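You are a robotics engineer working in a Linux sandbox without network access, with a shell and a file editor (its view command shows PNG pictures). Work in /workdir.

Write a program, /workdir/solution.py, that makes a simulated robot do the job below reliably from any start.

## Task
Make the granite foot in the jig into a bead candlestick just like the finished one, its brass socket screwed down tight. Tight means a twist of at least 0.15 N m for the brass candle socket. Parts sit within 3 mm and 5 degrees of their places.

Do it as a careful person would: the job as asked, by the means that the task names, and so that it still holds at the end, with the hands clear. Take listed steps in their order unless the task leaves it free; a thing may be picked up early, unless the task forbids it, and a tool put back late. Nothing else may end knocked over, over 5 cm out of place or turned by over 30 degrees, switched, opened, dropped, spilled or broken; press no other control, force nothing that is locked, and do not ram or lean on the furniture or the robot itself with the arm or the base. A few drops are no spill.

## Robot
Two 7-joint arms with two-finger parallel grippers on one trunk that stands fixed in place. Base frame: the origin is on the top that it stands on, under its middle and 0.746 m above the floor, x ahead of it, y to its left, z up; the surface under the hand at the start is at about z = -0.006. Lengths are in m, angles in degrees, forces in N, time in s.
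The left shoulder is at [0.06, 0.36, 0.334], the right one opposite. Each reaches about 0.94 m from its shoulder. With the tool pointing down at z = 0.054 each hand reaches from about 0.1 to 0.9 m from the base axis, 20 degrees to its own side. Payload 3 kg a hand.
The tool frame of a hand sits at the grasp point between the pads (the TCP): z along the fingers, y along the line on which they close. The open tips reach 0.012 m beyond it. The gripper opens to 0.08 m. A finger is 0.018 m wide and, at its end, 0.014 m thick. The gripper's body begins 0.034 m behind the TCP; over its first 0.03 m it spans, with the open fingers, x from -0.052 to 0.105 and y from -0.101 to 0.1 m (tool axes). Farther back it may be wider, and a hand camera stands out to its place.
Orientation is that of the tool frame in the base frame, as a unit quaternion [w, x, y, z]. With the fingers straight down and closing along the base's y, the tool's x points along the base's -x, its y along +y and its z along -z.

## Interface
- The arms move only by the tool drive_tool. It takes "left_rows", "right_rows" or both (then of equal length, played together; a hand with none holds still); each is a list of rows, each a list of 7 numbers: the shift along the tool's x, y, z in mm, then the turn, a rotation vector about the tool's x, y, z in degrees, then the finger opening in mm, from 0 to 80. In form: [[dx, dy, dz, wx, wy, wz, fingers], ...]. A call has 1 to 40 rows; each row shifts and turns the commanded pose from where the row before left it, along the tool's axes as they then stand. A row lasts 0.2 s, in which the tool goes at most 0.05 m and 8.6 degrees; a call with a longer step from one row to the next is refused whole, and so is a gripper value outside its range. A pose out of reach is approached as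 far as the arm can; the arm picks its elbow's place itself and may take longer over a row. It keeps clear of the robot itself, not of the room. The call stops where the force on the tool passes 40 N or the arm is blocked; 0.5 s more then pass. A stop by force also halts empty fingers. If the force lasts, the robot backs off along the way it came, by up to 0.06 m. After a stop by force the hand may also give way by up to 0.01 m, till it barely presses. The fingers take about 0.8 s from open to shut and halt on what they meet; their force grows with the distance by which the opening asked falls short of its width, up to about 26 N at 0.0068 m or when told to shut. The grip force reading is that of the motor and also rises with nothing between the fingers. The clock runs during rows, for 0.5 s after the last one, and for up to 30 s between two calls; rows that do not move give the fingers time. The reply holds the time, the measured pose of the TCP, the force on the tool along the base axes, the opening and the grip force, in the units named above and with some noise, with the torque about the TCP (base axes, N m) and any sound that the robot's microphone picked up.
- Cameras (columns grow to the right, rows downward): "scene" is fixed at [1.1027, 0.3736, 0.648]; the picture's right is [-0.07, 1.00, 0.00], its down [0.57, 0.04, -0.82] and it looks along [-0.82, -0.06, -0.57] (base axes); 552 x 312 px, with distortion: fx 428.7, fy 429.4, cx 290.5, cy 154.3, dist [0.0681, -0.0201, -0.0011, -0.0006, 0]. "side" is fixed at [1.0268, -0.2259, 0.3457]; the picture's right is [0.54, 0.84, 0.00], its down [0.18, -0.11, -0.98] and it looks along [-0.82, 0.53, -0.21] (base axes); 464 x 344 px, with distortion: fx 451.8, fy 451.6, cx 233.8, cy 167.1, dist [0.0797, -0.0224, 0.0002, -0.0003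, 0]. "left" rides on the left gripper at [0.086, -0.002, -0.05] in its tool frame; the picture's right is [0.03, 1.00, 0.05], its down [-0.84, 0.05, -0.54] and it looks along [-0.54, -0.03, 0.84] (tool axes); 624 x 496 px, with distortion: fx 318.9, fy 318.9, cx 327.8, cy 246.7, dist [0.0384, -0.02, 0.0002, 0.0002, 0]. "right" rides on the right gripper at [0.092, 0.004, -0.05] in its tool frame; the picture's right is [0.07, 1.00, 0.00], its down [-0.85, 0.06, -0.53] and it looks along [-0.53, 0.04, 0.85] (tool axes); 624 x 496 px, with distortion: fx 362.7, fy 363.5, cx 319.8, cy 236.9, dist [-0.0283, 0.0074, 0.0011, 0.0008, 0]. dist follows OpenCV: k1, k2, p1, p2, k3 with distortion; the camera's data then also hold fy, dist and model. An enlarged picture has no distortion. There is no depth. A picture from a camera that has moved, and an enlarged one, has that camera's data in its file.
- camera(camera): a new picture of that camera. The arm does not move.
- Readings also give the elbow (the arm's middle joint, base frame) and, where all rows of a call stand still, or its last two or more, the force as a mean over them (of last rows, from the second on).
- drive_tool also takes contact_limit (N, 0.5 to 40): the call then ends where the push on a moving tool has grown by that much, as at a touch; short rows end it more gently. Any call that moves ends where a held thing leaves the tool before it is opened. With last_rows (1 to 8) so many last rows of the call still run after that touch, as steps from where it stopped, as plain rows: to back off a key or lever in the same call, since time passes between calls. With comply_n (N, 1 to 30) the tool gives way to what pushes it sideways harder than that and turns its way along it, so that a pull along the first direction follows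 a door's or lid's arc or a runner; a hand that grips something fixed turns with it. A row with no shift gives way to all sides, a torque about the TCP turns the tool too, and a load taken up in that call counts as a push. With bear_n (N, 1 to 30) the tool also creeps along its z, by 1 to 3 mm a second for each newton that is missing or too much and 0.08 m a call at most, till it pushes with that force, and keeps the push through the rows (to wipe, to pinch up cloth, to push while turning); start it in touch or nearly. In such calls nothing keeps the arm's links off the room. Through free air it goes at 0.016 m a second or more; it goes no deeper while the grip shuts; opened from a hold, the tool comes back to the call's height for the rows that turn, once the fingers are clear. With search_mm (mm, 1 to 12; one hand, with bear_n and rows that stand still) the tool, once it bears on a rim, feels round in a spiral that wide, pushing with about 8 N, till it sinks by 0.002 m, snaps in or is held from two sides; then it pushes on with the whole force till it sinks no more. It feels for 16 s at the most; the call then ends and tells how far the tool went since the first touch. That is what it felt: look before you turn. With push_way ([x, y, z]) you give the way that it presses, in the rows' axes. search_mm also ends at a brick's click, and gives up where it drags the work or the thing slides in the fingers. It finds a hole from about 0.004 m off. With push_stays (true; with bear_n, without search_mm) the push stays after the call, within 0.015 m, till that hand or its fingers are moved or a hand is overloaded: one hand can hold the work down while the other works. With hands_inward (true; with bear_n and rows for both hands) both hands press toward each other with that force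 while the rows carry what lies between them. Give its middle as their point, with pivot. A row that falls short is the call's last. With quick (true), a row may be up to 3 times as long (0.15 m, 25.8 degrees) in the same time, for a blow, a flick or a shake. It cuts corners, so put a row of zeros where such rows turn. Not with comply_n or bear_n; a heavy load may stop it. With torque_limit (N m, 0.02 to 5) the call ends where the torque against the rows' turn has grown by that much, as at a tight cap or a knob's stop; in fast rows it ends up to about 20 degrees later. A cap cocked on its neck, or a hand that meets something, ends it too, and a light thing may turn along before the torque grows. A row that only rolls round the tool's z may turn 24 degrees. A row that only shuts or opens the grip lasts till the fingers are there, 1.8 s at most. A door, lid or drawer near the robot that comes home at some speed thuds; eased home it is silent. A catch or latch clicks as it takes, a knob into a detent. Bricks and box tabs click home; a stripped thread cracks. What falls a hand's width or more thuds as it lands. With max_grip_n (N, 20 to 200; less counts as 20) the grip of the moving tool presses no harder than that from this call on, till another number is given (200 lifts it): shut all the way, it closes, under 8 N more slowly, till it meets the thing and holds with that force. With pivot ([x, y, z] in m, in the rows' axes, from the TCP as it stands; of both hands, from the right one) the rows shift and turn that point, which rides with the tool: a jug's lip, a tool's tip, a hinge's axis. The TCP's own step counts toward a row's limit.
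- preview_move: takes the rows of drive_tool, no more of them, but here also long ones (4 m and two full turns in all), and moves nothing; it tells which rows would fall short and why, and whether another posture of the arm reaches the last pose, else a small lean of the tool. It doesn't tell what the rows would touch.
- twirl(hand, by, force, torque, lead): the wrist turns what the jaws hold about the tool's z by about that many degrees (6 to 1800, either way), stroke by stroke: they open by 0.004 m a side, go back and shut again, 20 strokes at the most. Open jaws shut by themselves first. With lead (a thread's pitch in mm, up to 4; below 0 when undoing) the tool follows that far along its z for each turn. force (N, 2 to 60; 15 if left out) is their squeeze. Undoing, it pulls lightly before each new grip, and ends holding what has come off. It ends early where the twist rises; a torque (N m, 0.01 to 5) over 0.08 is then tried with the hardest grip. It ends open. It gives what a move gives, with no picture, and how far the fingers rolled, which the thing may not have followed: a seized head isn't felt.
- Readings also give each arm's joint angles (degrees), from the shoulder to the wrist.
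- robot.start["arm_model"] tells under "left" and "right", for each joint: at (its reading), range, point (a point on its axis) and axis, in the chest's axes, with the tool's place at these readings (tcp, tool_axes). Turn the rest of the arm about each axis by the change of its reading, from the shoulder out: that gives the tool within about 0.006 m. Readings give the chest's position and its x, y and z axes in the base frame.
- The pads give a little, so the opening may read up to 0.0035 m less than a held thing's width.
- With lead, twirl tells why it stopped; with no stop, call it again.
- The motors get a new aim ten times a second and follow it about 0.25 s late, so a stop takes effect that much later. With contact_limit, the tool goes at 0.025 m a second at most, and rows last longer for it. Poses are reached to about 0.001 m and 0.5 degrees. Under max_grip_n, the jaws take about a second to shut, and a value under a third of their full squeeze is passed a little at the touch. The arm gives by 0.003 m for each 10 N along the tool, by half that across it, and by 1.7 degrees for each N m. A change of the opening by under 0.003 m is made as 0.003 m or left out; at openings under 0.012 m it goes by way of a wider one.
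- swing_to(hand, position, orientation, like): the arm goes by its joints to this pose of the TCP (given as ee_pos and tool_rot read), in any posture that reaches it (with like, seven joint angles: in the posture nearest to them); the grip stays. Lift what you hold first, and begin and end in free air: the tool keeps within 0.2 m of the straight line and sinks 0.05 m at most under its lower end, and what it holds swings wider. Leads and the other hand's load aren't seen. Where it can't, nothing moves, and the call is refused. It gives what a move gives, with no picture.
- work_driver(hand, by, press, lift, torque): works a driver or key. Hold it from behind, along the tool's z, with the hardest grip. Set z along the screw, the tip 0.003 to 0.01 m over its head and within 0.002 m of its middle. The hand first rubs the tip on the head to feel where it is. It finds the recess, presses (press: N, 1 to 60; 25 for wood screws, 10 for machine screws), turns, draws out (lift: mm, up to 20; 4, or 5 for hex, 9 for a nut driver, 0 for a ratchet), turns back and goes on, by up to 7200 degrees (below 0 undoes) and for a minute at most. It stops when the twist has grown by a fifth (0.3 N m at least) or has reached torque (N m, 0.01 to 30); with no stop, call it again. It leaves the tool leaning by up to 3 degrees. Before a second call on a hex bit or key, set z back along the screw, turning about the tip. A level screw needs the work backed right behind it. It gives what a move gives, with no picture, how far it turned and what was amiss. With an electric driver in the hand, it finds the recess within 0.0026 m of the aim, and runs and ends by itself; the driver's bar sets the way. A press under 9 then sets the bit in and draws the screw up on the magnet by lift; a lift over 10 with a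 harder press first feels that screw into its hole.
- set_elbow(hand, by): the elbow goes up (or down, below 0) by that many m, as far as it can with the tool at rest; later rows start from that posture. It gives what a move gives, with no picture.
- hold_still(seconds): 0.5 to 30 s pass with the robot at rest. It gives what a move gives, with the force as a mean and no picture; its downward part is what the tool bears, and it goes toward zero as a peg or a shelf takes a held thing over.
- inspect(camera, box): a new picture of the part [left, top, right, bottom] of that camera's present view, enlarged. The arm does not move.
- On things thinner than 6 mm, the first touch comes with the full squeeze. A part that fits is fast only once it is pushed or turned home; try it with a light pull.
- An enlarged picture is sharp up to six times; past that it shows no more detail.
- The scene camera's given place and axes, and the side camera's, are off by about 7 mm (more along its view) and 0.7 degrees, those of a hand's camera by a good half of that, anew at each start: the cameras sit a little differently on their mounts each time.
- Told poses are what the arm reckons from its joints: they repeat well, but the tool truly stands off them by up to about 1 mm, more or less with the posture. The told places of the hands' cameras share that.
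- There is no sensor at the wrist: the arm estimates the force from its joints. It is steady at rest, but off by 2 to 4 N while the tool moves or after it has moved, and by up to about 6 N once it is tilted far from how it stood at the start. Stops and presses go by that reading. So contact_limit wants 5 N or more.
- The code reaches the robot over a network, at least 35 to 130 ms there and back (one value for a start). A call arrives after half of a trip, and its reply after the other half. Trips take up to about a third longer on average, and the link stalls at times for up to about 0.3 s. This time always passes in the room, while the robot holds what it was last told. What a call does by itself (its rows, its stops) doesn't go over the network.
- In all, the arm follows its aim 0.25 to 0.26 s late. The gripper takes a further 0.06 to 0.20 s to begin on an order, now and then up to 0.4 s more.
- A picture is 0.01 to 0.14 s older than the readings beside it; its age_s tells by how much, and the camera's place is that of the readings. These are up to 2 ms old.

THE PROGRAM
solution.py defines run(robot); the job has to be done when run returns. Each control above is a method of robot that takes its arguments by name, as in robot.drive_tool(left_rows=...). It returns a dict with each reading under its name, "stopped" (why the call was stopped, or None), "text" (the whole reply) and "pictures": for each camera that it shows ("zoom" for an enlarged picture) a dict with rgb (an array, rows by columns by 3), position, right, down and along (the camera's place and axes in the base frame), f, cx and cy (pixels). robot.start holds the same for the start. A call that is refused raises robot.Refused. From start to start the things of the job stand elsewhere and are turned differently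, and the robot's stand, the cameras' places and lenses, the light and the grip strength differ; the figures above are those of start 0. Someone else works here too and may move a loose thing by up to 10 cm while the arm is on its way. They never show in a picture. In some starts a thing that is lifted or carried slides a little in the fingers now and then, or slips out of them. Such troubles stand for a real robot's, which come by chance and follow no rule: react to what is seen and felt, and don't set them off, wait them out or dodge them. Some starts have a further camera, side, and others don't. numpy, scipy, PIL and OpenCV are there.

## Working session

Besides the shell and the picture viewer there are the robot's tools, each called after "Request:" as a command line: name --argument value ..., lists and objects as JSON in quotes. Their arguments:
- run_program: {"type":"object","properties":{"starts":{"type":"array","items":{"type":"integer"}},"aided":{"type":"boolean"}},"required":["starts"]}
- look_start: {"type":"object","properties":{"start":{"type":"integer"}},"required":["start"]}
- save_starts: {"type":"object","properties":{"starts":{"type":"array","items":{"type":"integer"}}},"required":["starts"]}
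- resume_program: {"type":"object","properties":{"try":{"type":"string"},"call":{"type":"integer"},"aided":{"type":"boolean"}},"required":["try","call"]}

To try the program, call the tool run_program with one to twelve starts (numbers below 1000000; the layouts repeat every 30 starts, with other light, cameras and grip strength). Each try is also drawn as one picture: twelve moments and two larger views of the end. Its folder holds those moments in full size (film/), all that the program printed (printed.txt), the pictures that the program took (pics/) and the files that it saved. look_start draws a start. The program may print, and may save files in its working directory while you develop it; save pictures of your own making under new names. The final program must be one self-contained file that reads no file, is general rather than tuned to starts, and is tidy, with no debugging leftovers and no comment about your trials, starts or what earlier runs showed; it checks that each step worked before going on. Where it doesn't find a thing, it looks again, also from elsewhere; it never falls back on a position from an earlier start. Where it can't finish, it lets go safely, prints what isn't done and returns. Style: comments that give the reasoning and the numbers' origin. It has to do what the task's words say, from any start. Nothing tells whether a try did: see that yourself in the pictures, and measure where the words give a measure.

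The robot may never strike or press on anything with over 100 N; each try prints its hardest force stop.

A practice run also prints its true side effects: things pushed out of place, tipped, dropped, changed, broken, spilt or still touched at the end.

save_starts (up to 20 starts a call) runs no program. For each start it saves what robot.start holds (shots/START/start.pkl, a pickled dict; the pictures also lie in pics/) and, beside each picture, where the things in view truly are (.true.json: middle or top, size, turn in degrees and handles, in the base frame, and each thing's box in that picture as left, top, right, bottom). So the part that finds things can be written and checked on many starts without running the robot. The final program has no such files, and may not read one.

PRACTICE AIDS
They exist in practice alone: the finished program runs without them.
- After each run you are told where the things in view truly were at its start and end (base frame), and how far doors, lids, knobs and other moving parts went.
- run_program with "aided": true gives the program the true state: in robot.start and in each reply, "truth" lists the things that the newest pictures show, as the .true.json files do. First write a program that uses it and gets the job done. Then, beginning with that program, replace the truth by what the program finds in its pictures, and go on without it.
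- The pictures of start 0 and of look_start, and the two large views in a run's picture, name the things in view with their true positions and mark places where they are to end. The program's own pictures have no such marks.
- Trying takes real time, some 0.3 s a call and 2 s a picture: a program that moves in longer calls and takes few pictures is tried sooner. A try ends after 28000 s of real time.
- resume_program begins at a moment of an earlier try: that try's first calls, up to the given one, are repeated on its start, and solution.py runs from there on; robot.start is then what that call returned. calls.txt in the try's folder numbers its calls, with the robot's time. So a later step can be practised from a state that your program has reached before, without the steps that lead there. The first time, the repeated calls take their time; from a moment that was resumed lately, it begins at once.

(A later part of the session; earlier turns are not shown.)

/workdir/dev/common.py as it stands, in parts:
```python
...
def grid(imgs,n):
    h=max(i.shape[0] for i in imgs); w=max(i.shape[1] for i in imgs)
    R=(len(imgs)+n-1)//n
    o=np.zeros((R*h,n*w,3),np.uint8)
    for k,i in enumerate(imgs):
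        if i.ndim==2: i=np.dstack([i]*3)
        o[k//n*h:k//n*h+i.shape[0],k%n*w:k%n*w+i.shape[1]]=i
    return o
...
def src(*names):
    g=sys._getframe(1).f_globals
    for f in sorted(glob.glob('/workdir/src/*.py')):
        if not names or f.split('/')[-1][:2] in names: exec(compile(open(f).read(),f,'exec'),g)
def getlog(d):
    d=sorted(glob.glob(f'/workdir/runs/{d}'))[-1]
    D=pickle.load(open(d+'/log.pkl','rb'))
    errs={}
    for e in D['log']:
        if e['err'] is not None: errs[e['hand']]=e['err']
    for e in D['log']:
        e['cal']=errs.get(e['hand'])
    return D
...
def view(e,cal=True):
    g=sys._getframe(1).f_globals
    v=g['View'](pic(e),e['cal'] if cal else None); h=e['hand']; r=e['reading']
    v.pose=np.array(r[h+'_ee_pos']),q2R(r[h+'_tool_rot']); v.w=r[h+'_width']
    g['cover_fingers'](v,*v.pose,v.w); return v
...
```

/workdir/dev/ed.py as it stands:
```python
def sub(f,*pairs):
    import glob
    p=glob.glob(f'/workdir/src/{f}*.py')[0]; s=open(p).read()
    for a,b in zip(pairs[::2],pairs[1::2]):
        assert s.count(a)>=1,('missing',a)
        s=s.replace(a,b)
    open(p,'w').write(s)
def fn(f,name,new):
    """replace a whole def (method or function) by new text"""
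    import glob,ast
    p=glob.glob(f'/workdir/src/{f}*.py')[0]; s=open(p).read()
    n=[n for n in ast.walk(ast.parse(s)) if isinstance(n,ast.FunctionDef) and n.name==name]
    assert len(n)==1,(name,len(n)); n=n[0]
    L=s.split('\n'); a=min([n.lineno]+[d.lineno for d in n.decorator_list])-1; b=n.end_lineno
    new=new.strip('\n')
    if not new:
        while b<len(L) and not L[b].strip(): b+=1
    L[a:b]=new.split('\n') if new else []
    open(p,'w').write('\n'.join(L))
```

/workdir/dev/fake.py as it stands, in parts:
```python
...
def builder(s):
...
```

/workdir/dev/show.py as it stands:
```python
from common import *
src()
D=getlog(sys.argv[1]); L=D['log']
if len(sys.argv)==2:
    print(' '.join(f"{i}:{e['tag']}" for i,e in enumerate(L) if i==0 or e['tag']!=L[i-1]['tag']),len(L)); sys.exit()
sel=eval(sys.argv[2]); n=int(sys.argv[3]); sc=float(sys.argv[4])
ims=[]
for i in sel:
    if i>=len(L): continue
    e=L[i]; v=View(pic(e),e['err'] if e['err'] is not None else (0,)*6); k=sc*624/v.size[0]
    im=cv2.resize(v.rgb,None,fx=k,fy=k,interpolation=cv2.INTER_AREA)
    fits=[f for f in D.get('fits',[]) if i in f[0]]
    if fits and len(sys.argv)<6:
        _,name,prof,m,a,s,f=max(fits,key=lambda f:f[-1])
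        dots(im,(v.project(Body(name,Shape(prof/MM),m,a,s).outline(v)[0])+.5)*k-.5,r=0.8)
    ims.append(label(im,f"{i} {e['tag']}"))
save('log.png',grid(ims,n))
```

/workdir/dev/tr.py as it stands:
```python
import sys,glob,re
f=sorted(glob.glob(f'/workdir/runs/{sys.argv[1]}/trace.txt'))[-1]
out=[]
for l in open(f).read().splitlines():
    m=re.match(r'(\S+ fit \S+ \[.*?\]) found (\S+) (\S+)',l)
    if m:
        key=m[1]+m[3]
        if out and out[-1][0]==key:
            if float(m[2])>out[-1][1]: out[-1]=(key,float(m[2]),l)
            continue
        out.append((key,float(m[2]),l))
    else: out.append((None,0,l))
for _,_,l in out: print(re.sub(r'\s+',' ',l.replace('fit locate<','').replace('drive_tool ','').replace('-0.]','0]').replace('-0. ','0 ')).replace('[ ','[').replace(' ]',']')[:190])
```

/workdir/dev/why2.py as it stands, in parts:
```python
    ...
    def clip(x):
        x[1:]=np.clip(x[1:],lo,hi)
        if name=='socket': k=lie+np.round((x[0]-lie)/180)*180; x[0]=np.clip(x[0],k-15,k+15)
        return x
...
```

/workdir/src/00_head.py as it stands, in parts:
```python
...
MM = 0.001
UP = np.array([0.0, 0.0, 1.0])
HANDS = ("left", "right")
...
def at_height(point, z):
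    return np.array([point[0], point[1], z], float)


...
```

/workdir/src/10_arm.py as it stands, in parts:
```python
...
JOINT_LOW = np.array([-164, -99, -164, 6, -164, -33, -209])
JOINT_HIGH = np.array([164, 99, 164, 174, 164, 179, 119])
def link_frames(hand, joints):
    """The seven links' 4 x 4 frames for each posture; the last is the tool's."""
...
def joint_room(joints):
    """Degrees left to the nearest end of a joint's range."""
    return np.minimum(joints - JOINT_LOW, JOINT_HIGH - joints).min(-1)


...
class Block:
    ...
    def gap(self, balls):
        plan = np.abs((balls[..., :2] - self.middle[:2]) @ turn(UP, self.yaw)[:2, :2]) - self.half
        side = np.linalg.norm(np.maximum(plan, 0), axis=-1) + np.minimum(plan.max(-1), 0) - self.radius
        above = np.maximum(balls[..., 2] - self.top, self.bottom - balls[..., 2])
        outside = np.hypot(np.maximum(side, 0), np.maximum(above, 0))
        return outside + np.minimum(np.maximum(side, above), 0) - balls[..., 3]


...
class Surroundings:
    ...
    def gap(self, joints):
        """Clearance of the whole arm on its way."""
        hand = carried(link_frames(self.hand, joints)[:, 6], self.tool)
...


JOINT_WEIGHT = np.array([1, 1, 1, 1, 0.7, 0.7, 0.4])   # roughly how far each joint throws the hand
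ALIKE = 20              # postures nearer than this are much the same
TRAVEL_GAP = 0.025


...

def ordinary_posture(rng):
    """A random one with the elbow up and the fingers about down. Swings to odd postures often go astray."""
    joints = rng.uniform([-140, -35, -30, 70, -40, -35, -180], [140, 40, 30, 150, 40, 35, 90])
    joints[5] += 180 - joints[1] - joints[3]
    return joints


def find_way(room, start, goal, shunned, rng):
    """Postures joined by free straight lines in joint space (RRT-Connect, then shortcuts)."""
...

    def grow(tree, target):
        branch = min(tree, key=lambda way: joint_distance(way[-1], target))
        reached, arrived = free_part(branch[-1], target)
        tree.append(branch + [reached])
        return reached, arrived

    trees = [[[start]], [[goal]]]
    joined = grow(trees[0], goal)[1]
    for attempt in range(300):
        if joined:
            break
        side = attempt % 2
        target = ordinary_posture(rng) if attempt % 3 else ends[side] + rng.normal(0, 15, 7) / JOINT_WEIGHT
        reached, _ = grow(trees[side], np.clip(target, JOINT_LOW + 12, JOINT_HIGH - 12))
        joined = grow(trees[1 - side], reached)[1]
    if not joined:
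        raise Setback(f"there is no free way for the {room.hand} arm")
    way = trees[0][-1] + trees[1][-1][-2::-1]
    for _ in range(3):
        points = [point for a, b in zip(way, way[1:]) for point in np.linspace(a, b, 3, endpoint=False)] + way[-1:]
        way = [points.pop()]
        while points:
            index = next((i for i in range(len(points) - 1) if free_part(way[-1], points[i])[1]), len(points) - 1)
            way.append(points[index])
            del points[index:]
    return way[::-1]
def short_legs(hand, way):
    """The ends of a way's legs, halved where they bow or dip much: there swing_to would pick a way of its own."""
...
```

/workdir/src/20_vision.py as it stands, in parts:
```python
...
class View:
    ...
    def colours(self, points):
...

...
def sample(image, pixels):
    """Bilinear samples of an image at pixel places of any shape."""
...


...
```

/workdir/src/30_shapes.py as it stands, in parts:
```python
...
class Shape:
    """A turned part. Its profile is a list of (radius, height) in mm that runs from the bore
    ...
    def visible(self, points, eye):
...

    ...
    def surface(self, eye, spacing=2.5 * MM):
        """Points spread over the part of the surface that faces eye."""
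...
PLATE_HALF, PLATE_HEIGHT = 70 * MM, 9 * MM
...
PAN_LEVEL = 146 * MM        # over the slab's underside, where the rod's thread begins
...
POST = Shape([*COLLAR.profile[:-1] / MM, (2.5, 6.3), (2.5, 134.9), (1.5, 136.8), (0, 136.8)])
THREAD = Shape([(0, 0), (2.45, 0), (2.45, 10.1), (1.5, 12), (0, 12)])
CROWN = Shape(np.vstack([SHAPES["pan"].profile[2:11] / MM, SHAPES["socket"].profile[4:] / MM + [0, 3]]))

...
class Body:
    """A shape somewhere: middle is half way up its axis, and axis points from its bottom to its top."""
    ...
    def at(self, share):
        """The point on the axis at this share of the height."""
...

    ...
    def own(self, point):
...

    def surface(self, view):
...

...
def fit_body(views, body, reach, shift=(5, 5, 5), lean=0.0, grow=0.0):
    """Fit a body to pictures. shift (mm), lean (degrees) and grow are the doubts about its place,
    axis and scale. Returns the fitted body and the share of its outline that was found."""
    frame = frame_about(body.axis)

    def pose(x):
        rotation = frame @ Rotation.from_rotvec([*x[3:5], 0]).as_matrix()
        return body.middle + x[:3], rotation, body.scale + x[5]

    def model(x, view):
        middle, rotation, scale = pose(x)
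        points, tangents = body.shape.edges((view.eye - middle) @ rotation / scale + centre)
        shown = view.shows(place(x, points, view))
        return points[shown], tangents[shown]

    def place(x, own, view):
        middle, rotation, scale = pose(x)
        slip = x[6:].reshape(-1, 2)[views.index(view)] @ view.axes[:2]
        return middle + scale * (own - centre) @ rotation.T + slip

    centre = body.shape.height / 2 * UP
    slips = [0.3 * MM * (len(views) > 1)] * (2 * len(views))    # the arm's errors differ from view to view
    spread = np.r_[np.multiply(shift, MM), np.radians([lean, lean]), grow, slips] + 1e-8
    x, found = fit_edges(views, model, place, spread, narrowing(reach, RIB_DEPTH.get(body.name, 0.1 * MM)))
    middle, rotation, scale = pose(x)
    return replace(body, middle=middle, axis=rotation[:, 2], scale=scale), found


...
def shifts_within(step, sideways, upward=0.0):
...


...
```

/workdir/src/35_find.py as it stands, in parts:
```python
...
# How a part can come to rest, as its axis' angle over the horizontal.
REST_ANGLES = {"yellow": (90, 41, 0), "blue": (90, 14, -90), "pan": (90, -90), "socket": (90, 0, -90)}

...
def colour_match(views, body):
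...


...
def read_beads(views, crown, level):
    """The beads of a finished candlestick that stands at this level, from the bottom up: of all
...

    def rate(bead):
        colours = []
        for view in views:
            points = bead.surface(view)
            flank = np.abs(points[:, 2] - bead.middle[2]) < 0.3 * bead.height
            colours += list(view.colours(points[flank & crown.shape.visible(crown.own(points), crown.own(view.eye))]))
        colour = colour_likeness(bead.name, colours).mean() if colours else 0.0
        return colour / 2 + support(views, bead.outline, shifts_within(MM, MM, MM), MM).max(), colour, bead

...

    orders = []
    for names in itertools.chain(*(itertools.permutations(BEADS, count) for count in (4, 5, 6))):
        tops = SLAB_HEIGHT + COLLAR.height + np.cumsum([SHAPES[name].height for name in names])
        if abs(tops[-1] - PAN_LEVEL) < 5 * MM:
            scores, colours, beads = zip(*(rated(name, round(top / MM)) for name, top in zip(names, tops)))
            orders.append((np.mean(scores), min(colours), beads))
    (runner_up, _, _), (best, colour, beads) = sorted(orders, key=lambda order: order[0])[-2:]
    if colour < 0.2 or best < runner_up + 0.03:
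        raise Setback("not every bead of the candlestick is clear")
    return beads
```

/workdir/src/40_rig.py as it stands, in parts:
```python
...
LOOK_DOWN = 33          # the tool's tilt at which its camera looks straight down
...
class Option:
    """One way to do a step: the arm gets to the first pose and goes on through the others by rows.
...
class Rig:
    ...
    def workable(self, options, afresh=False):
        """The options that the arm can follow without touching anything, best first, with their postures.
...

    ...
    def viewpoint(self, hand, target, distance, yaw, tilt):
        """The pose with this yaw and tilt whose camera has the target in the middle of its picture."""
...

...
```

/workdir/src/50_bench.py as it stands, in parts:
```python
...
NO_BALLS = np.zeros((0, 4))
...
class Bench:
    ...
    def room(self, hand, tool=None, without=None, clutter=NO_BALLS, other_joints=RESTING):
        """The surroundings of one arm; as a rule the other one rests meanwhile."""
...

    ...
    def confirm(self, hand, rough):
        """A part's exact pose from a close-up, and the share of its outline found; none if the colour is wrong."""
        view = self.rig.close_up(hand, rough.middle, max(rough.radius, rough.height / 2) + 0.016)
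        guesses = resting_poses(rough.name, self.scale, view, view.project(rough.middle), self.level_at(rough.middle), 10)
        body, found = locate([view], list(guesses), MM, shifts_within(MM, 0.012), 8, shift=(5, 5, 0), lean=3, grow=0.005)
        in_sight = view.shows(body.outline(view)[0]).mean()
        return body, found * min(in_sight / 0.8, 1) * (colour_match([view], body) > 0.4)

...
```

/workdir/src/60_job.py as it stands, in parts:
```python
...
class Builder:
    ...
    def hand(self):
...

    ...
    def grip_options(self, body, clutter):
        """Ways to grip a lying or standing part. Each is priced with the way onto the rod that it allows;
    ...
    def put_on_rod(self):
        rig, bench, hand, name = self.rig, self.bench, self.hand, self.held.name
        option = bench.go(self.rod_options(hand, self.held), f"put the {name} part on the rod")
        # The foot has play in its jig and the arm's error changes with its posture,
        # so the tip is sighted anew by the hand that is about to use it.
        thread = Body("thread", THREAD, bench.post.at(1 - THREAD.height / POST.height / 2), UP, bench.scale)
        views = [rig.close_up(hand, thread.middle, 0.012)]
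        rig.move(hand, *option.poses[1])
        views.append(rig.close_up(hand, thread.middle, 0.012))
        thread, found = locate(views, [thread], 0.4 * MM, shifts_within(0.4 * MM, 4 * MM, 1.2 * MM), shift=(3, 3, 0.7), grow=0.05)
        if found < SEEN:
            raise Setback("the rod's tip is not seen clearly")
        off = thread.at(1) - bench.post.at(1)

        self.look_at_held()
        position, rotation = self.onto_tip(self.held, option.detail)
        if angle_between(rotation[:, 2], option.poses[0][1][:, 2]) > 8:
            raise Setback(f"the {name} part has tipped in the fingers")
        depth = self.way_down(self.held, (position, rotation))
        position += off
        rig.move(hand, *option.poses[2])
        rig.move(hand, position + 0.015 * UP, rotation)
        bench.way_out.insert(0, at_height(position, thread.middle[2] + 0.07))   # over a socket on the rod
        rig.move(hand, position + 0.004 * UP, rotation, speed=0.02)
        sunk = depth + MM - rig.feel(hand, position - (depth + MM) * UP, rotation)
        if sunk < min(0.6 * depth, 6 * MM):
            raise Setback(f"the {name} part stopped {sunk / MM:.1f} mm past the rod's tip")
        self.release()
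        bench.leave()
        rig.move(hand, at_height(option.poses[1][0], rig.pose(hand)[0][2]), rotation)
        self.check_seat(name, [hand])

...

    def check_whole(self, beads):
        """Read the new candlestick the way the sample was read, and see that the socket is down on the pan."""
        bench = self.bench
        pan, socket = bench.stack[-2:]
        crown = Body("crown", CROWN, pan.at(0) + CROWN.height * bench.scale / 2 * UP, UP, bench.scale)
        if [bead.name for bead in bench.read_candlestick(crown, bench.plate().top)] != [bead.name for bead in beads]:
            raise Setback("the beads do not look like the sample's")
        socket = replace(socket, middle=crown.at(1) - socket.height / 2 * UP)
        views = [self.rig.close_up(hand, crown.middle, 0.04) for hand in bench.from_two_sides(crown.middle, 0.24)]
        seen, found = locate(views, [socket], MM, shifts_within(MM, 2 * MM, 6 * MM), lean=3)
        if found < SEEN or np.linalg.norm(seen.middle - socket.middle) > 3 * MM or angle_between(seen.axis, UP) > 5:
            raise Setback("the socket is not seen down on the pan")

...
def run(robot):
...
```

```bash
cd /workdir && python dev/tr.py 023_start34 | grep -v colour | sed -n '1,200p' | uniq -f1 | cut -c1-150| sed -n '5,24p'; echo; python dev/tr.py 023_start32 | grep -v "colour\|confirm" | awk '/== added pan/{f=1} f' | head -44; for s in 41 47 32; do echo $s; python dev/tr.py 023_start$s | grep -E "!!|went grip|thud" | cut -c1-130; done
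```

```text
25/14 fingers<calibrate at [232.7 152.1 470.9] w 79.9 g 0.0 F [-0.2, 1.0, -1.8] 
25/16 cal right [8.3 0.6 2.4 2.8 0.3 10.3]
44/16 went look down left cost 1.0 tilt 33 330 [35. -32. 1. 128. 4. 117. 7.] gap 45.0 
47/20 went look down left cost 0.6 tilt 33 570 [65. -53. 2. 147. -31. 90. -83.] gap 45.0 
51/24 fingers<calibrate at [263.4 161.3 466.4] w 23.7 g 0.0 F [0.7, 2.0, -0.5] 
52/26 fingers<calibrate at [263.4 161.4 466.3] w 49.7 g 0.1 F [0.6, 2.1, -0.5] 
54/28 fingers<calibrate at [263.4 161.4 466.2] w 79.7 g 0.1 F [0.8, 2.1, -0.5] 
54/30 cal left [-0.9 3.6 1.8 8.2 2.2 1.7]
61/30 went look from the side left cost 0.8 tilt -12 195 [51. -14. -7. 136. 10. 65. -125.] gap 35.3 
62/32 went look from the side left cost 0.7 tilt -12 135 [64. 11. 1. 104. 4. 76. -161.] gap 35.3 
62/34 examine [31, 33] found 0.08 sample at [148.5 22.5 155.1] axis [0 0. 1.] s 1.010 
62/34 locate_post [30, 32] found 0.46 collar at [147.6 -8.9 22.1] axis [0. 0 1.] s 0.986 err [-0.4 -0.9 -55.9]
62/34 locate_post [31, 33] found 0.48 thread at [147.6 -8.9 148.4] axis [0 0 1.] s 0.978 err [-0.4 -0.9 -0.8]
62/34 !! find_way<travel there is no free way for the left arm
74/34 went look from the side left cost 1.2 tilt -12 150 [79. -38. 1. 155. 11. 71. -134.] gap 35.3 
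74/36 !! find_way<travel there is no free way for the left arm
84/36 !! find_way<travel there is no free way for the right arm
84/36 !! find_way<travel there is no free way for the left arm
84/36 !! find_way<travel there is no free way for the right arm
100/36 went look from the side right cost 2.8 tilt -12 90 [116. -53. 7. 156. -1. 66. 31.] gap 29.1 

504/120 == added pan
506/120 went look down right cost 0.2 tilt 33 60 [68. -11. -4. 130. 2. 93. 4.] gap 45.0 
506/125 scan True
506/125 clutter 0
538/125 went grip the socket part left cost 3.9 tilt 0 True [122. 25. -45. 138. 38. 29. 97.] gap 22.4 
539/125 fingers<pick at [204.4 -102.4 84.8] w 43.2 g 0.0 F [1.2, -1.6, 1.0] 
544/126 feel<pick at [205. -104.7 19.3] w 43.2 g 0.1 F [0.7, 0.6, 2.1] 
546/126 fingers<pick at [205. -104.6 19.] w 29.3 g 16.8 F [1.1, 0.4, 1.6] 
554/126 went put the socket part on the rod left cost 2.3 tilt 90 300 [59. 56. 1. 74. 0 139. 1.] gap 11.2 
556/128 put_on_rod [126, 127] found 0.25 thread at [218.2 27. 165.7] axis [0. 0 1.] s 1.026 err [-0.8 1. -1.2]
556/129 look_at_held [128] found 0.53 socket at [235.5 -48.9 158.9] axis [0 0 1.] s 1.039 err [-0.5 0.1 -0.1]
564/129 feel<put_on_rod at [221.2 23.5 196.5] w 29.3 g 17.7 F [1.7, -0.3, 1.8] stopped in row 2 (left hand): the force on the tool changed by as much 
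564/129 !! put_on_rod<add the socket part stopped 2.0 mm past the rod's tip
569/129 went put the socket part on the rod left cost 1.5 tilt 90 300 [59. 56. 2. 74. 0 139. 1.] gap 11.8 
571/131 put_on_rod [129, 130] found 0.23 thread at [218.5 27.6 165.7] axis [0. 0 1.] s 1.022 err [-0.5 0.6 -1.2]
571/132 look_at_held [131] found 0.51 socket at [235.9 -49.1 159.2] axis [0. 0.01 1.] s 1.039 err [-0.1 -0.1 0.2]
578/132 feel<put_on_rod at [221.2 23.2 196.3] w 29.3 g 16.5 F [2.6, 2.2, 3.2] stopped in row 2 (left hand): the force on the tool changed by as much 
578/132 !! put_on_rod<add the socket part stopped 1.7 mm past the rod's tip
583/132 went put the socket part on the rod left cost 1.6 tilt 90 300 [59. 56. 1. 74. 0 140. 1.] gap 11.2 
585/134 put_on_rod [132, 133] found 0.29 thread at [219.2 26.7 165.9] axis [0 0 1.] s 1.044 err [-0.8 0.7 -0.8]
585/135 look_at_held [134] found 0.51 socket at [235.8 -49.7 158.4] axis [0 0 1.] s 1.039 err [-0.2 -0.7 0.4]
592/135 feel<put_on_rod at [221.3 23. 196.5] w 29.1 g 21.0 F [3.0, 1.8, 1.6] stopped in row 2 (left hand): the force on the tool changed by as much 
592/135 !! put_on_rod<add the socket part stopped 2.2 mm past the rod's tip
594/136 look_at_held [135] found 0.53 socket at [219.6 26.9 228.6] axis [0 0 1.] s 1.040 err [-0.4 -1.1 0.6]
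600/136 went put the socket part down left cost 0.5 tilt 0 None [69. 28. -1. 120. 1. 32. -32.] gap 45.0 
603/136 feel<put_down at [281.2 -176.7 18.4] w 29.1 g 21.0 F [1.9, 0.3, 0.2] 
604/136 fingers<release at [281.4 -176.6 18.2] w 41.1 g 0.1 F [1.7, -0.1, 0.3] 
610/136 went look down left cost 0.6 tilt 33 0 [59. 22. -4. 90. 28. 89. 49.] gap 45.0 
610/146 scan False
621/146 went look down left cost 0.3 tilt 33 300 [61. -4. 3. 101. 2. 116. 4.] gap 45.0 
621/156 scan False
631/156 went look down left cost 10.3 tilt 33 240 [79. -11. 5. 110. -19. 108. -38.] gap 45.0 
631/166 scan False
642/166 went look down left cost 0.5 tilt 33 300 [39. -53. -1. 140. -15. 122. -26.] gap 45.0 
642/175 scan False
653/175 went look down left cost 0.6 tilt 33 150 [35. -16. 1. 127. -5. 36. -170.] gap 45.0 
653/184 scan False
653/184 !! find_way<travel there is no free way for the left arm
653/184 !! find_way<travel there is no free way for the left arm
673/184 went look down left cost 1.1 tilt 33 0 [90. -71. 0. 154. 33. 96. 94.] gap 45.0 
673/193 scan False
693/193 went look down right cost 0.7 tilt 33 270 [-48. -57. 1. 144. 26. 116. 49.] gap 45.0 
693/203 scan False
706/203 went look down right cost 1.0 tilt 33 0 [76. -64. 5. 151. 38. 99. 82.] gap 28.9 
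41
155/68 went grip the teal part left cost 3.5 tilt 40 True [72. 22. 3. 133. 37. 57. 25.] gap 6.5 
232/82 went grip the cream part right cost 2.8 tilt 52 True [80. 36. 1. 110. 18. 84. 13.] gap 13.3 
312/95 went grip the red part left cost 0.9 tilt 48 True [81. 31. 1. 117. 27. 75. 19.] gap 24.3 
390/118 went grip the yellow part left cost 1.0 tilt 28 True [56. 38. 0 104. 38. 49. 55.] gap 45.0 
391/119 !! pick<add the yellow part is no longer where it was seen
415/124 went grip the yellow part left cost 1.4 tilt 28 True [67. 37. -1. 106. -42. 44. -59.] gap 45.0 
482/134 !! missed swing right [20. 1. 19. 117. -9. 65. -129.] now [4. 2. 36. 117. -10. 65. -128.]
484/134 went grip the blue part right cost 2.3 tilt -12 True [48. 22. 23. 132. -23. 40. -191.] gap 12.7 
537/144 went grip the pan part right cost 0.7 tilt 12 True [73. 32. -1. 119. -5. 16. -167.] gap 23.4 
538/145 !! pick<add the pan part is no longer where it was seen
559/151 went grip the pan part right cost 0.8 tilt 8 True [63. 30. 1. 122. -5. 20. -164.] gap 37.6 
605/161 went grip the socket part right cost 4.3 tilt 0 True [45. 26. 1. 125. -1. 29. -188.] gap 4.2 
837/169 !! read_beads<read_candlestick not every bead of the candlestick is clear
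47
6/6 !! go<look_down could not get into place to look down: no posture is clear
6/6 !! look_down<check_cameras no camera gets over the place to be looked at
140/70 went grip the teal part left cost 3.8 tilt 52 True [32. 7. -7. 162. -4. 63. -2.] gap 45.0 
201/85 went grip the cream part left cost 7.8 tilt 48 True [-71. 4. -6. 165. 30. 58. 7.] gap 2.1 
272/97 went grip the red part left cost 1.5 tilt 40 True [-45. 23. 1. 132. 73. 40. 40.] gap 16.9 
329/108 went grip the yellow part left cost 7.4 tilt 48 True [6. -5. -4. 165. -12. 67. -5.] gap 4.1 above 0.04
386/121 went grip the blue part left cost 1.3 tilt 48 True [-72. 6. -1. 160. 34. 59. 10.] gap 14.2 
435/134 went grip the pan part left cost 0.7 tilt 28 True [-1. 12. -1. 145. -25. 47. -20.] gap 22.0 
479/144 went grip the socket part left cost 7.0 tilt 0 True [-113. 20. 61. 153. -47. 24. 97.] gap 26.8 
32
154/65 went grip the teal part left cost 4.3 tilt 52 True [61. 33. 8. 117. 51. 64. 34.] gap 7.1 
229/75 went grip the cream part right cost 10.2 tilt 20 True [41. -3. 37. 148. 13. 54. 16.] gap 3.4 above 0.08
306/85 went grip the red part left cost 4.1 tilt 40 True [60. 22. 18. 123. 3. 75. 13.] gap 4.2 above 0.04
358/95 went grip the yellow part left cost 1.0 tilt 40 True [55. 45. 2. 89. 15. 83. 19.] gap 14.7 
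425/105 went grip the blue part right cost 1.5 tilt 24 True [76. 29. 2. 114. 3. 60. 7.] gap 23.9 
475/115 went grip the pan part right cost 0.4 tilt 24 True [55. 39. 3. 97. -2. 68. 1.] gap 45.0 
538/125 went grip the socket part left cost 3.9 tilt 0 True [122. 25. -45. 138. 38. 29. 97.] gap 22.4 
564/129 !! put_on_rod<add the socket part stopped 2.0 mm past the rod's tip
578/132 !! put_on_rod<add the socket part stopped 1.7 mm past the rod's tip
592/135 !! put_on_rod<add the socket part stopped 2.2 mm past the rod's tip
653/184 !! find_way<travel there is no free way for the left arm
653/184 !! find_way<travel there is no free way for the left arm
860/294 went grip the socket part left cost 2.5 tilt 0 True [67. 28. 1. 120. -1. 32. -29.] gap 45.0 
861/295 !! pick<add the socket part is no longer where it was seen
861/295 !! add the socket part would not go on
```

```bash
cd /workdir && python dev/tr.py 023_start32 | grep "confirm.*socket at \[2[67]" | sed -n '1,3p;$p'; python dev/tr.py 023_start41 | grep -E "^(391|538)/.*confirm"; python - <<'EOF'
import sys; sys.path.insert(0,'dev')
from common import *
import subprocess
D=getlog('023_start32'); print(D['log'][-1]['truth']['socket'],D['log'][100]['truth']['socket'])
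subprocess.run('python dev/show.py 023_start32 "[126,127,294]" 3 0.7; cp view/log.png view/a.png; python dev/show.py 023_start41 "[118,144,167,168]" 4 0.7',shell=True)
a,b=cv2.imread('view/a.png'),cv2.imread('view/log.png'); cv2.imwrite('view/log.png',grid([a,b],1))
EOF
```

```text
610/141 confirm [140] found 0.34 socket at [271.5 -189. 15.2] axis [0.13 0.99 -0.09] s 1.047 err [-0.5 0. 2.2]
610/142 confirm [141] found 0.34 socket at [271.6 -189.1 15.2] axis [0.13 0.99 -0.09] s 1.047 err [-0.4 -0.1 2.2]
621/151 confirm [150] found 0.24 socket at [271.6 -186.9 15.2] axis [0.13 0.99 0.] s 1.031 err [-0.4 2.1 2.2]
861/295 confirm [294] found 0.14 socket at [272.7 -187.5 15.2] axis [-0.15 0.99 -0.03] s 1.044 err [0.7 1.5 2.2]
391/119 confirm [118] found 0.58 yellow at [361.1 -193.9 4.4] axis [0. 0. 1.] s 1.003 err [0.1 1.1 0.4]
538/145 confirm [144] found 0.01 pan at [241.9 230.5 -1.1] axis [0 0.02 1.] s 0.997 err [-78.1 51.5 -0.1]
{'name': 'brass candle socket', 'centre': [0.272, -0.189, 0.013], 'size': [0.03, 0.03, 0.039], 'yaw': -163.0, 'tilt': 72, 'foot_top_z': [-0.012, 0.039]} {'name': 'brass candle socket', 'centre': [0.209, -0.098, 0.015], 'size': [0.03, 0.03, 0.039], 'yaw': 51.0, 'tilt': 90, 'foot_top_z': [0.0, 0.03]}
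```

View /workdir/view/log.png

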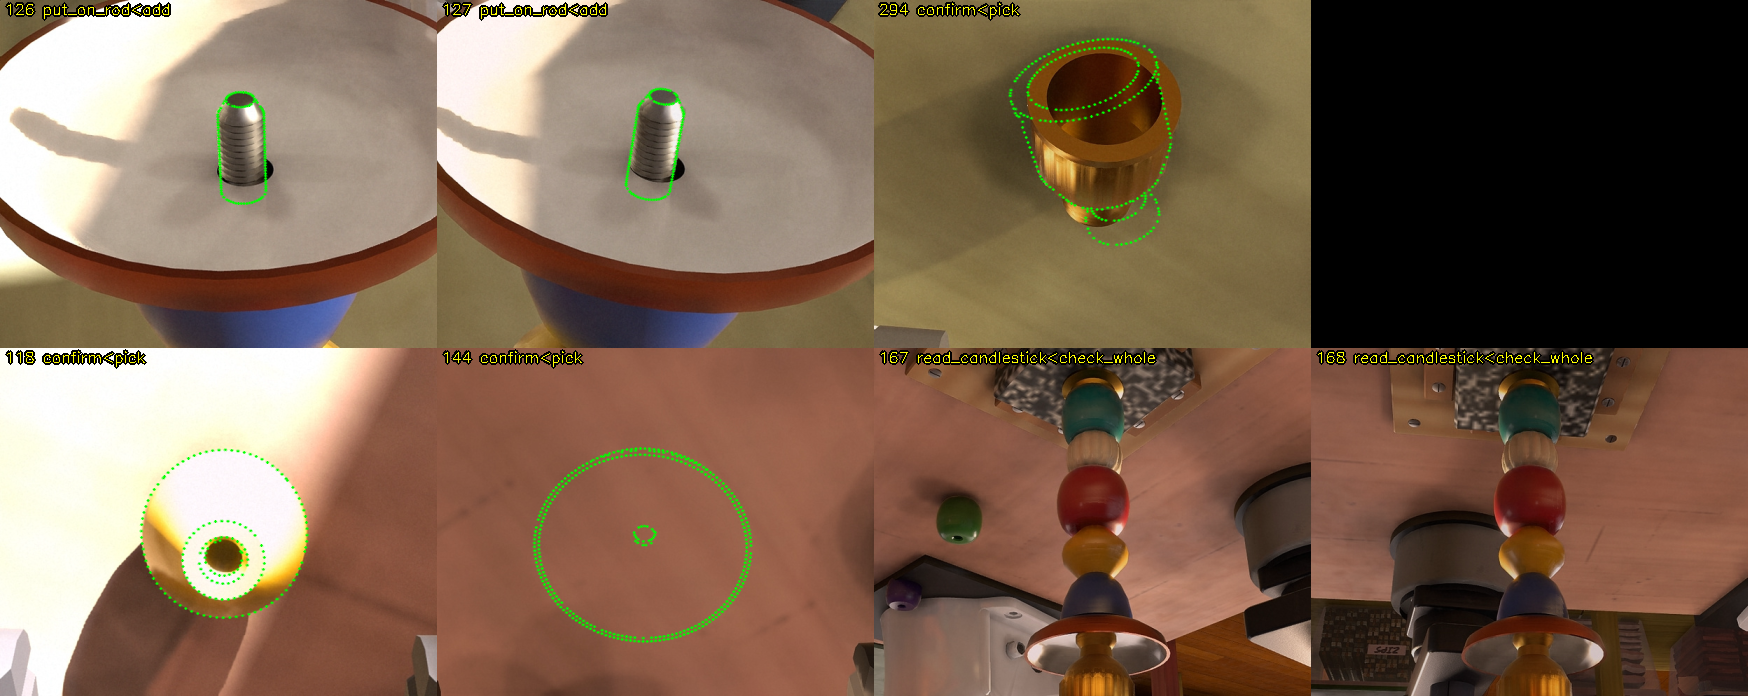

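```bash
cd /workdir/dev && cat > rb.py <<'EOF'
from common import *
src()
np.set_printoptions(suppress=True,linewidth=200)
code=open('/workdir/src/35_find.py').read().replace("    if colour < ","    global DBG; DBG=(best,runner_up,beads,[rate(b)[:2] for b in beads],sorted(orders,key=lambda o:o[0])[-2][2])\n    if colour < "); exec(code)
for d in sorted(glob.glob('/workdir/runs/'+sys.argv[1])):
    try: D=getlog(d.split('/')[-1])
    except FileNotFoundError: continue
    L=D['log']; idx=[i for i,e in enumerate(L) if e['tag'].startswith('read_candlestick')]
    if not idx: continue
    import re; m=re.search(r'foot scale (\S+) table (\S+)',open(d+'/trace.txt').read()); sc,table=float(m[1]),float(m[2])
    for i in idx[::2]:
        if i+1 not in idx: continue
        vs=[view(L[i]),view(L[i+1])]
        if 'check_whole' in L[i]['tag']:
            f=[f for f in D['fits'] if f[1]=='thread'][-1]; level=table+PLATE_HEIGHT*sc
            crown=Body('c',CROWN,at_height(f[3],level+(PAN_LEVEL+CROWN.height/2)*sc),UP,sc)
        else:
            f=max((f for f in D['fits'] if f[1]=='sample'),key=lambda f:f[-1]); crown=Body('s',Shape(f[2]/MM),f[3],f[4],f[5]); level=table
        try: read_beads(vs,crown,level); ok='ok '
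        except Setback: ok='BAD'
        best,ru,beads,r,second=DBG
        b=beads[int(np.argmin([x[1] for x in r]))]
        c=np.vstack([v.colours(b.surface(v)) for v in vs]); hsv=cv2.cvtColor(np.float32(np.median(c,0)).reshape(1,1,3)/255,cv2.COLOR_RGB2HSV)[0,0]
        print(d[-11:],i,ok,'%.2f %.2f'%(best,ru),' '.join('%s%s %.2f/%.2f'%(b.name[:3],'-'*int(b.axis[2]<0),x[0]-x[1]/2,x[1]) for b,x in zip(beads,r)),''.join(b.name[0] for b in second),hsv.round(2))
EOF
python rb.py '0[12]*'
```

```text
Traceback (most recent call last):
  File "/workdir/dev/rb.py", line 6, in <module>
    try: D=getlog(d.split('/')[-1])
           ~~~~~~^^^^^^^^^^^^^^^^^^
  File "/workdir/dev/common.py", line 28, in getlog
    for e in D['log']:
             ~^^^^^^^
TypeError: list indices must be integers or slices, not str
```

```bash
cd /workdir/dev && python rb.py '019*'; python rb.py '02*'
```

```text
019_start39 48 ok  0.94 0.85 tea 0.36/0.90 cre 0.41/1.00 red 0.53/0.97 yel 0.58/0.95 blu 0.50/0.84 pcryb [225.6    0.51   0.48]
019_start50 44 ok  0.85 0.77 tea 0.32/0.74 cre 0.35/0.95 red 0.54/0.94 yel 0.51/0.72 blu 0.54/0.59 pcryb [234.     0.26   0.45]
020_start30 76 ok  0.84 0.75 tea 0.33/0.94 cre 0.29/0.99 red 0.47/0.94 yel 0.47/0.56 blu 0.48/0.88 pcryb [62.13  0.33  1.  ]
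020_start34 44 ok  0.83 0.79 tea 0.36/0.48 cre 0.38/1.00 red 0.57/0.97 yel 0.51/0.85 blu 0.49/0.43 pcryb [263.33   0.24   0.3 ]
020_start41 44 ok  0.83 0.75 tea 0.31/0.87 cre 0.37/1.00 red 0.43/0.85 yel 0.52/0.48 blu 0.51/0.86 tcgyb [49.44  0.25  1.  ]
020_start50 44 ok  0.87 0.80 tea 0.35/0.75 cre 0.36/0.96 red 0.57/0.93 yel 0.53/0.75 blu 0.55/0.60 pcryb [239.12   0.26   0.51]
023_start32 44 ok  0.92 0.82 tea 0.32/0.95 cre 0.33/0.99 red 0.60/0.95 yel 0.64/0.59 blu 0.46/0.98 pcryb [49.44  0.49  0.99]
023_start34 44 ok  0.87 0.82 tea 0.43/0.56 cre 0.32/1.00 red 0.52/0.95 yel 0.61/0.81 blu 0.58/0.49 pcryb [272.     0.2    0.29]
023_start34 46 ok  0.87 0.81 tea 0.40/0.58 cre 0.33/1.00 red 0.50/0.96 yel 0.62/0.83 blu 0.59/0.48 pcryb [270.91   0.21   0.31]
023_start41 44 ok  0.88 0.80 tea 0.34/0.86 cre 0.39/0.99 red 0.52/0.95 yel 0.56/0.58 blu 0.49/0.85 pcryb [55.31  0.48  1.  ]
023_start41 167 BAD 0.76 0.73 tea 0.29/0.69 cre 0.26/0.97 red 0.56/1.00 yel 0.50/0.86 blu 0.35/0.16 tcryp [320.     0.28   0.17]
023_start41 169 ok  0.71 0.67 tea 0.25/0.80 cre 0.29/0.98 red 0.38/0.99 yel 0.39/0.76 blu 0.29/0.36 tcryp [323.23   0.29   0.21]
023_start47 48 ok  0.83 0.74 tea 0.34/0.82 cre 0.33/0.99 red 0.52/0.98 yel 0.47/0.66 blu 0.41/0.68 pcryb [37.69  0.8   0.78]
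023_start47 150 ok  0.88 0.79 tea 0.34/0.89 cre 0.27/1.00 red 0.56/0.98 yel 0.56/0.73 blu 0.49/0.74 pcryb [37.62  0.72  0.68]
```

```bash
cd /workdir/dev && python - <<'EOF'
from ed import *
sub('35','''    def rate(bead):
        colours = []
        for view in views:
''','''    # The beads' flanks get about half of their light from the table, which fills most of each picture.
    tints = [np.sqrt(np.median(view.rgb, (0, 1)) + 1) for view in views]

    def rate(bead):
        colours = []
        for view, tint in zip(views, tints):
''','''            colours += list(view.colours(points[flank & crown.shape.visible(crown.own(points), crown.own(view.eye))]))
''','''            seen = view.colours(points[flank & crown.shape.visible(crown.own(points), crown.own(view.eye))])
            colours += list(seen[seen.max(1) < 250] * tint.min() / tint)
''',"if colours else 0.0\n        return colour / 2","if colours else 0.4\n        return colour / 2")
EOF
python rb.py '019*'; python rb.py '02*'
```

```text
019_start39 48 ok  0.96 0.87 tea 0.36/0.99 cre 0.41/0.96 red 0.53/0.96 yel 0.58/1.00 blu 0.50/0.98 tcgyb [24.94  0.52  0.87]
019_start50 44 ok  0.93 0.84 tea 0.32/0.98 cre 0.35/0.93 red 0.54/0.94 yel 0.51/0.97 blu 0.54/0.98 tcgyb [22.68  0.66  0.98]
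020_start30 76 ok  0.88 0.79 tea 0.33/1.00 cre 0.29/0.95 red 0.47/0.89 yel 0.47/0.89 blu 0.48/0.99 tcgyb [62.13  0.33  1.  ]
020_start34 44 ok  0.92 0.83 tea 0.36/0.93 cre 0.38/1.00 red 0.57/0.87 yel 0.51/0.84 blu 0.49/0.94 tcgyb [35.17  0.77  0.66]
020_start41 44 ok  0.90 0.81 tea 0.31/0.97 cre 0.37/0.96 red 0.43/0.97 yel 0.52/0.86 blu 0.51/0.98 pcryb [49.44  0.25  1.  ]
020_start50 44 ok  0.96 0.87 tea 0.35/1.00 cre 0.36/0.98 red 0.57/0.94 yel 0.53/1.00 blu 0.55/0.97 tcgyb [9.01 0.85 0.99]
023_start32 44 ok  0.94 0.85 tea 0.32/0.99 cre 0.33/0.95 red 0.60/0.94 yel 0.64/0.87 blu 0.46/1.00 tcgyb [49.44  0.49  0.99]
023_start34 44 ok  0.93 0.85 tea 0.43/0.94 cre 0.32/1.00 red 0.52/0.79 yel 0.61/0.71 blu 0.58/0.97 tcgyb [37.02  0.73  0.76]
023_start34 46 ok  0.94 0.86 tea 0.40/0.94 cre 0.33/1.00 red 0.50/0.80 yel 0.62/0.82 blu 0.59/0.97 tcgyb [7.24 0.71 0.64]
023_start41 44 ok  0.92 0.82 tea 0.34/0.96 cre 0.39/0.84 red 0.52/0.95 yel 0.56/0.86 blu 0.49/0.97 tcgyb [15.86  0.58  0.99]
023_start41 167 ok  0.87 0.77 tea 0.29/1.00 cre 0.26/0.98 red 0.56/0.99 yel 0.50/0.90 blu 0.35/0.95 tcgyb [30.64  0.85  0.43]
023_start41 169 ok  0.77 0.68 tea 0.25/0.99 cre 0.29/0.82 red 0.38/0.98 yel 0.39/0.80 blu 0.29/0.97 tcgyb [29.43  0.85  0.49]
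023_start47 48 ok  0.84 0.74 tea 0.34/1.00 cre 0.33/0.63 red 0.52/0.96 yel 0.47/0.67 blu 0.41/0.97 tcgyb [17.59  0.66  0.79]
023_start47 150 ok  0.87 0.77 tea 0.34/1.00 cre 0.27/0.71 red 0.56/0.97 yel 0.56/0.67 blu 0.49/0.95 tcgyb [37.62  0.72  0.68]
```

```bash
cd /workdir/dev && python - <<'EOF'
from ed import *
sub('35','"socket": (90, 0, -90)}','"socket": (90, 18, 0, -90)}')
sub('50',"(colour_match([view], body) > 0.4)","(colour_match([view], body) > 0.35)")
sub('30','''CROWN = Shape(''','''TIP = Shape([(2.45, 0), (2.45, 5.6), (1.5, 7.5), (0, 7.5)])     # what shows over the pan
CROWN = Shape(''','''    slips = [0.3 * MM * (len(views) > 1)] * (2 * len(views))    # the arm's errors differ from view to view
''','''    # The arm's errors differ between views, by about a thousandth of their distance.
    slips = [np.linalg.norm(views[0].eye - views[-1].eye) / 1000] * (2 * len(views))
''')
sub('60','''Body("thread", THREAD, bench.post.at(1 - THREAD.height / POST.height / 2), UP, bench.scale)''','''Body("thread", TIP, bench.post.at(1 - TIP.height / POST.height / 2), UP, bench.scale)''',
"shifts_within(0.4 * MM, 4 * MM, 1.2 * MM), shift=(3, 3, 0.7), grow=0.05)","shifts_within(0.4 * MM, 4 * MM, 1.6 * MM), 8, shift=(3, 3, 1), grow=0.02)",
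"if sunk < min(0.6 * depth, 6 * MM):","if sunk < min(depth - 2.7 * MM, 6 * MM):")
fn('10','ordinary_posture','''
def ordinary_postures(rng, count):
    """Random ones with the elbow up and the fingers about down. Swings to odd postures often go astray."""
    joints = rng.uniform([-150, -60, -25, 70, -40, -40, -180], [150, 30, 25, 160, 40, 40, 90], (count, 7))
    joints[:, 5] += 170 - joints[:, 1] - joints[:, 3]
    return joints[joint_room(joints) > 12]
''')
sub('10','''    joined = grow(trees[0], goal)[1]
    for attempt in range(300):
        if joined:
            break
        side = attempt % 2
        target = ordinary_posture(rng) if attempt % 3 else ends[side] + rng.normal(0, 15, 7) / JOINT_WEIGHT
        reached, _ = grow(trees[side], np.clip(target, JOINT_LOW + 12, JOINT_HIGH - 12))
''','''    joined = grow(trees[0], goal)[1]
    for attempt in range(300):
        if joined:
            break
        side = attempt % 2
        targets = ordinary_postures(rng, 16)
        if attempt % 3:     # only some joints change, from a posture that is already reached
            node = trees[side][rng.integers(len(trees[side]))][-1]
            targets = node + (targets - node) * rng.random(targets.shape) * (rng.random(targets.shape) < 0.6)
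        reached, _ = grow(trees[side], targets[room.gap(targets).argmax()])
''')
EOF
cat > rrt.py <<'EOF'
from fake import *
import fake
for s,seen in eval(sys.argv[1]):
    B,T=builder(s); b=B.bench; rig=B.rig
    if not seen: b.seen_radius=-1
    for point,distance,slope in ([(at_height(b.sample.middle,.09),.28,27)] if seen else [(at_height(b.sample.middle,.09),.4,45)]):
        opts=[Option(room,[rig.viewpoint(room.hand,point,distance+f,yaw,LOOK_DOWN-90+slope)],12*f,yaw) for room in map(b.room,HANDS) for yaw in range(0,360,30) for f in (0,.08)]
        if seen: opts+=list(itertools.islice(rig.workable(B.grip_options(b.loose['pan'],NO_BALLS)),0,200,25))
        out=[]
        for o in itertools.islice(rig.workable([replace(o,joints=None) for o in opts],True),14):
            t=time.time()
            try: w=find_way(o.room,np.array([50,-14,0,136,0,65,-45.]),o.joints,[],rig.rng); r='%d'%len(list(short_legs(o.hand,w)))
            except Setback: r='FAIL'+str(o.joints.round().astype(int)).replace('  ',' ')
            out.append('%s%d:%s/%.0fs'%(o.hand[0],o.joints[0],r,time.time()-t))
        print(s,seen,*out,flush=True)
EOF
(python rrt.py "[(4,0),(4,1),(18,1)]" > /tmp/a.txt &  python rrt.py "[(25,0),(25,1),(23,1),(2,1)]" > /tmp/b.txt; wait; cat /tmp/a.txt /tmp/b.txt)
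```

```text
4 0 l144:FAIL[ 145 -15  -4 131  -3  75 -188]/3s l81:1/0s r89:1/0s r104:FAIL[104 -6 24 123 -10 65 103]/3s r86:FAIL[ 87 -32 36 144  9 56 55]/3s l-140:4/0s r90:1/0s l59:1/0s l136:FAIL[ 137  -7  5 115  -1  84 -188]/3s l80:1/0s r135:FAIL[136 -32 -1 140 -13 69 79]/3s r79:1/0s l-144:4/0s l-116:3/0s
4 1 l110:FAIL[ 110  2  15 133  2  76 -176]/3s l79:2/0s r79:1/0s r65:1/0s l146:FAIL[ 146  11 -22 116  6  84 -179]/3s r117:FAIL[118 -21 17 155 -35 42 100]/3s l-9:2/0s l145:FAIL[146 44 -38 106  8 75 -32]/4s l140:FAIL[141 47 -32 99  3 84 -29]/4s l141:FAIL[141 61 -47 84 30 101 -23]/4s r-148:FAIL[-148  29 -58 160 139  0 -56]/4s l147:FAIL[147 81 -71 79 56 121 -26]/4s r122:FAIL[122 14 11 150 145 -19 -56]/3s r-142:FAIL[-142  20 -76 160 130  -1 -74]/3s
18 1 l72:2/0s l52:2/0s r67:2/0s r59:1/0s r50:1/0s l34:2/0s r75:1/0s l29:2/0s r63:2/0s r61:1/0s l36:2/0s r63:1/0s l130:2/0s l0:2/0s
25 0 l76:1/0s r74:1/0s l143:FAIL[ 143 -27  -7 141  -6  78 -191]/3s r86:1/0s l-143:4/0s r146:FAIL[146 -2 -21 123 -15 61 103]/3s l55:1/0s l87:2/0s l69:1/0s l45:1/0s l-144:4/0s r66:1/0s r128:FAIL[128 -31  4 144 -11 63 76]/3s l142:FAIL[ 143 -19  -5 125  -4  85 -191]/3s
25 1 r74:1/0s r77:1/0s l73:2/0s l89:2/0s l69:2/0s r71:1/0s r59:1/0s r115:FAIL[116 -18 14 158 -42 36 103]/3s l41:2/0s l57:1/0s r145:2/0s l63:1/0s r18:1/0s l57:1/0s
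23 1 r89:1/0s r76:1/0s l76:2/0s l72:2/0s r70:1/0s r50:1/0s r125:FAIL[126 -25  8 158 -38 44 100]/3s l134:2/0s l-20:2/0s r34:1/0s l-151:FAIL[-152 -83 -80 115 -54 113 -119]/3s l77:1/0s l-6:FAIL[ -6 -20 120 116  13  85 -194]/3s r42:1/0s
2 1 r83:2/0s l65:1/0s r56:2/0s r137:FAIL[ 138 -22  -6 158 -11  73 -191]/3s l70:1/0s l38:1/0s r35:2/0s r60:2/0s r62:2/0s l65:1/0s l83:1/0s r32:2/0s l63:1/0s l68:1/0s
```

```bash
cd /workdir/dev && python - <<'EOF'
from ed import *
sub('10','''        targets = ordinary_postures(rng, 16)
        if attempt % 3:     # only some joints change, from a posture that is already reached
            node = trees[side][rng.integers(len(trees[side]))][-1]
            targets = node + (targets - node) * rng.random(targets.shape) * (rng.random(targets.shape) < 0.6)
''','''        targets, node = ordinary_postures(rng, 24), trees[side][rng.integers(len(trees[side]))][-1]
        if attempt % 3 == 1:        # some joints change, from a posture that is already reached
            targets = node + (targets - node) * rng.random(targets.shape) * (rng.random(targets.shape) < 0.6)
        elif attempt % 3 == 2:      # the arm is drawn in, as it has to be to pass the mast
            targets[:, :6] = [node[0], *DRAWN_IN]
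''','''TRAVEL_GAP = 0.025
''','''DRAWN_IN = (-72, 0, 150, 0, 102)    # joints 2 to 6 with the hand 0.17 m from the shoulder's axis
TRAVEL_GAP = 0.025
''')
EOF
(python rrt.py "[(4,0),(4,1)]" > /tmp/a.txt &  python rrt.py "[(25,0),(23,1),(2,1)]" > /tmp/b.txt; wait; cat /tmp/a.txt /tmp/b.txt); python -c "
from common import *
src(); print(link_frames('left',np.array([0,*DRAWN_IN,0]))[0,6,:3,3])"
```

```text
4 0 l144:5/2s l81:1/0s r89:1/0s r104:4/1s r86:FAIL[ 87 -32 36 144  9 56 55]/3s l-140:4/0s r90:1/0s l59:1/0s l136:8/0s l80:1/0s r135:6/1s r79:1/0s l-144:4/0s l-116:5/0s
4 1 l110:FAIL[ 110  2  15 133  2  76 -176]/3s l79:2/0s r79:1/0s r65:1/0s l146:5/0s r117:4/1s l-9:2/0s l145:FAIL[146 44 -38 106  8 75 -32]/4s l140:FAIL[141 47 -32 99  3 84 -29]/4s l141:FAIL[141 61 -47 84 30 101 -23]/4s r-148:FAIL[-148  29 -58 160 139  0 -56]/4s l147:FAIL[147 81 -71 79 56 121 -26]/4s r122:FAIL[122 14 11 150 145 -19 -56]/4s r-142:FAIL[-142  20 -76 160 130  -1 -74]/4s
25 0 l76:1/0s r74:1/0s l143:3/0s r86:1/0s l-143:4/0s r146:5/2s l55:1/0s l87:2/0s l69:1/0s l45:1/0s l-144:4/0s r66:1/0s r128:4/1s l142:6/1s
23 1 r89:1/0s r76:1/0s l76:2/0s l72:2/0s r70:1/0s r50:1/0s r125:4/4s l134:2/0s l-20:2/0s r34:1/0s l-151:FAIL[-152 -83 -80 115 -54 113 -119]/3s l77:1/0s l-6:FAIL[ -6 -20 120 116  13  85 -194]/3s r42:1/0s
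2 1 r83:2/0s l65:1/0s r56:2/0s r137:3/1s l70:1/0s l38:1/0s r35:2/0s r60:2/0s r62:2/0s l65:1/0s l83:1/0s r32:2/0s l63:1/0s l68:1/0s
[0.23141601 0.36       0.4636468 ]
```

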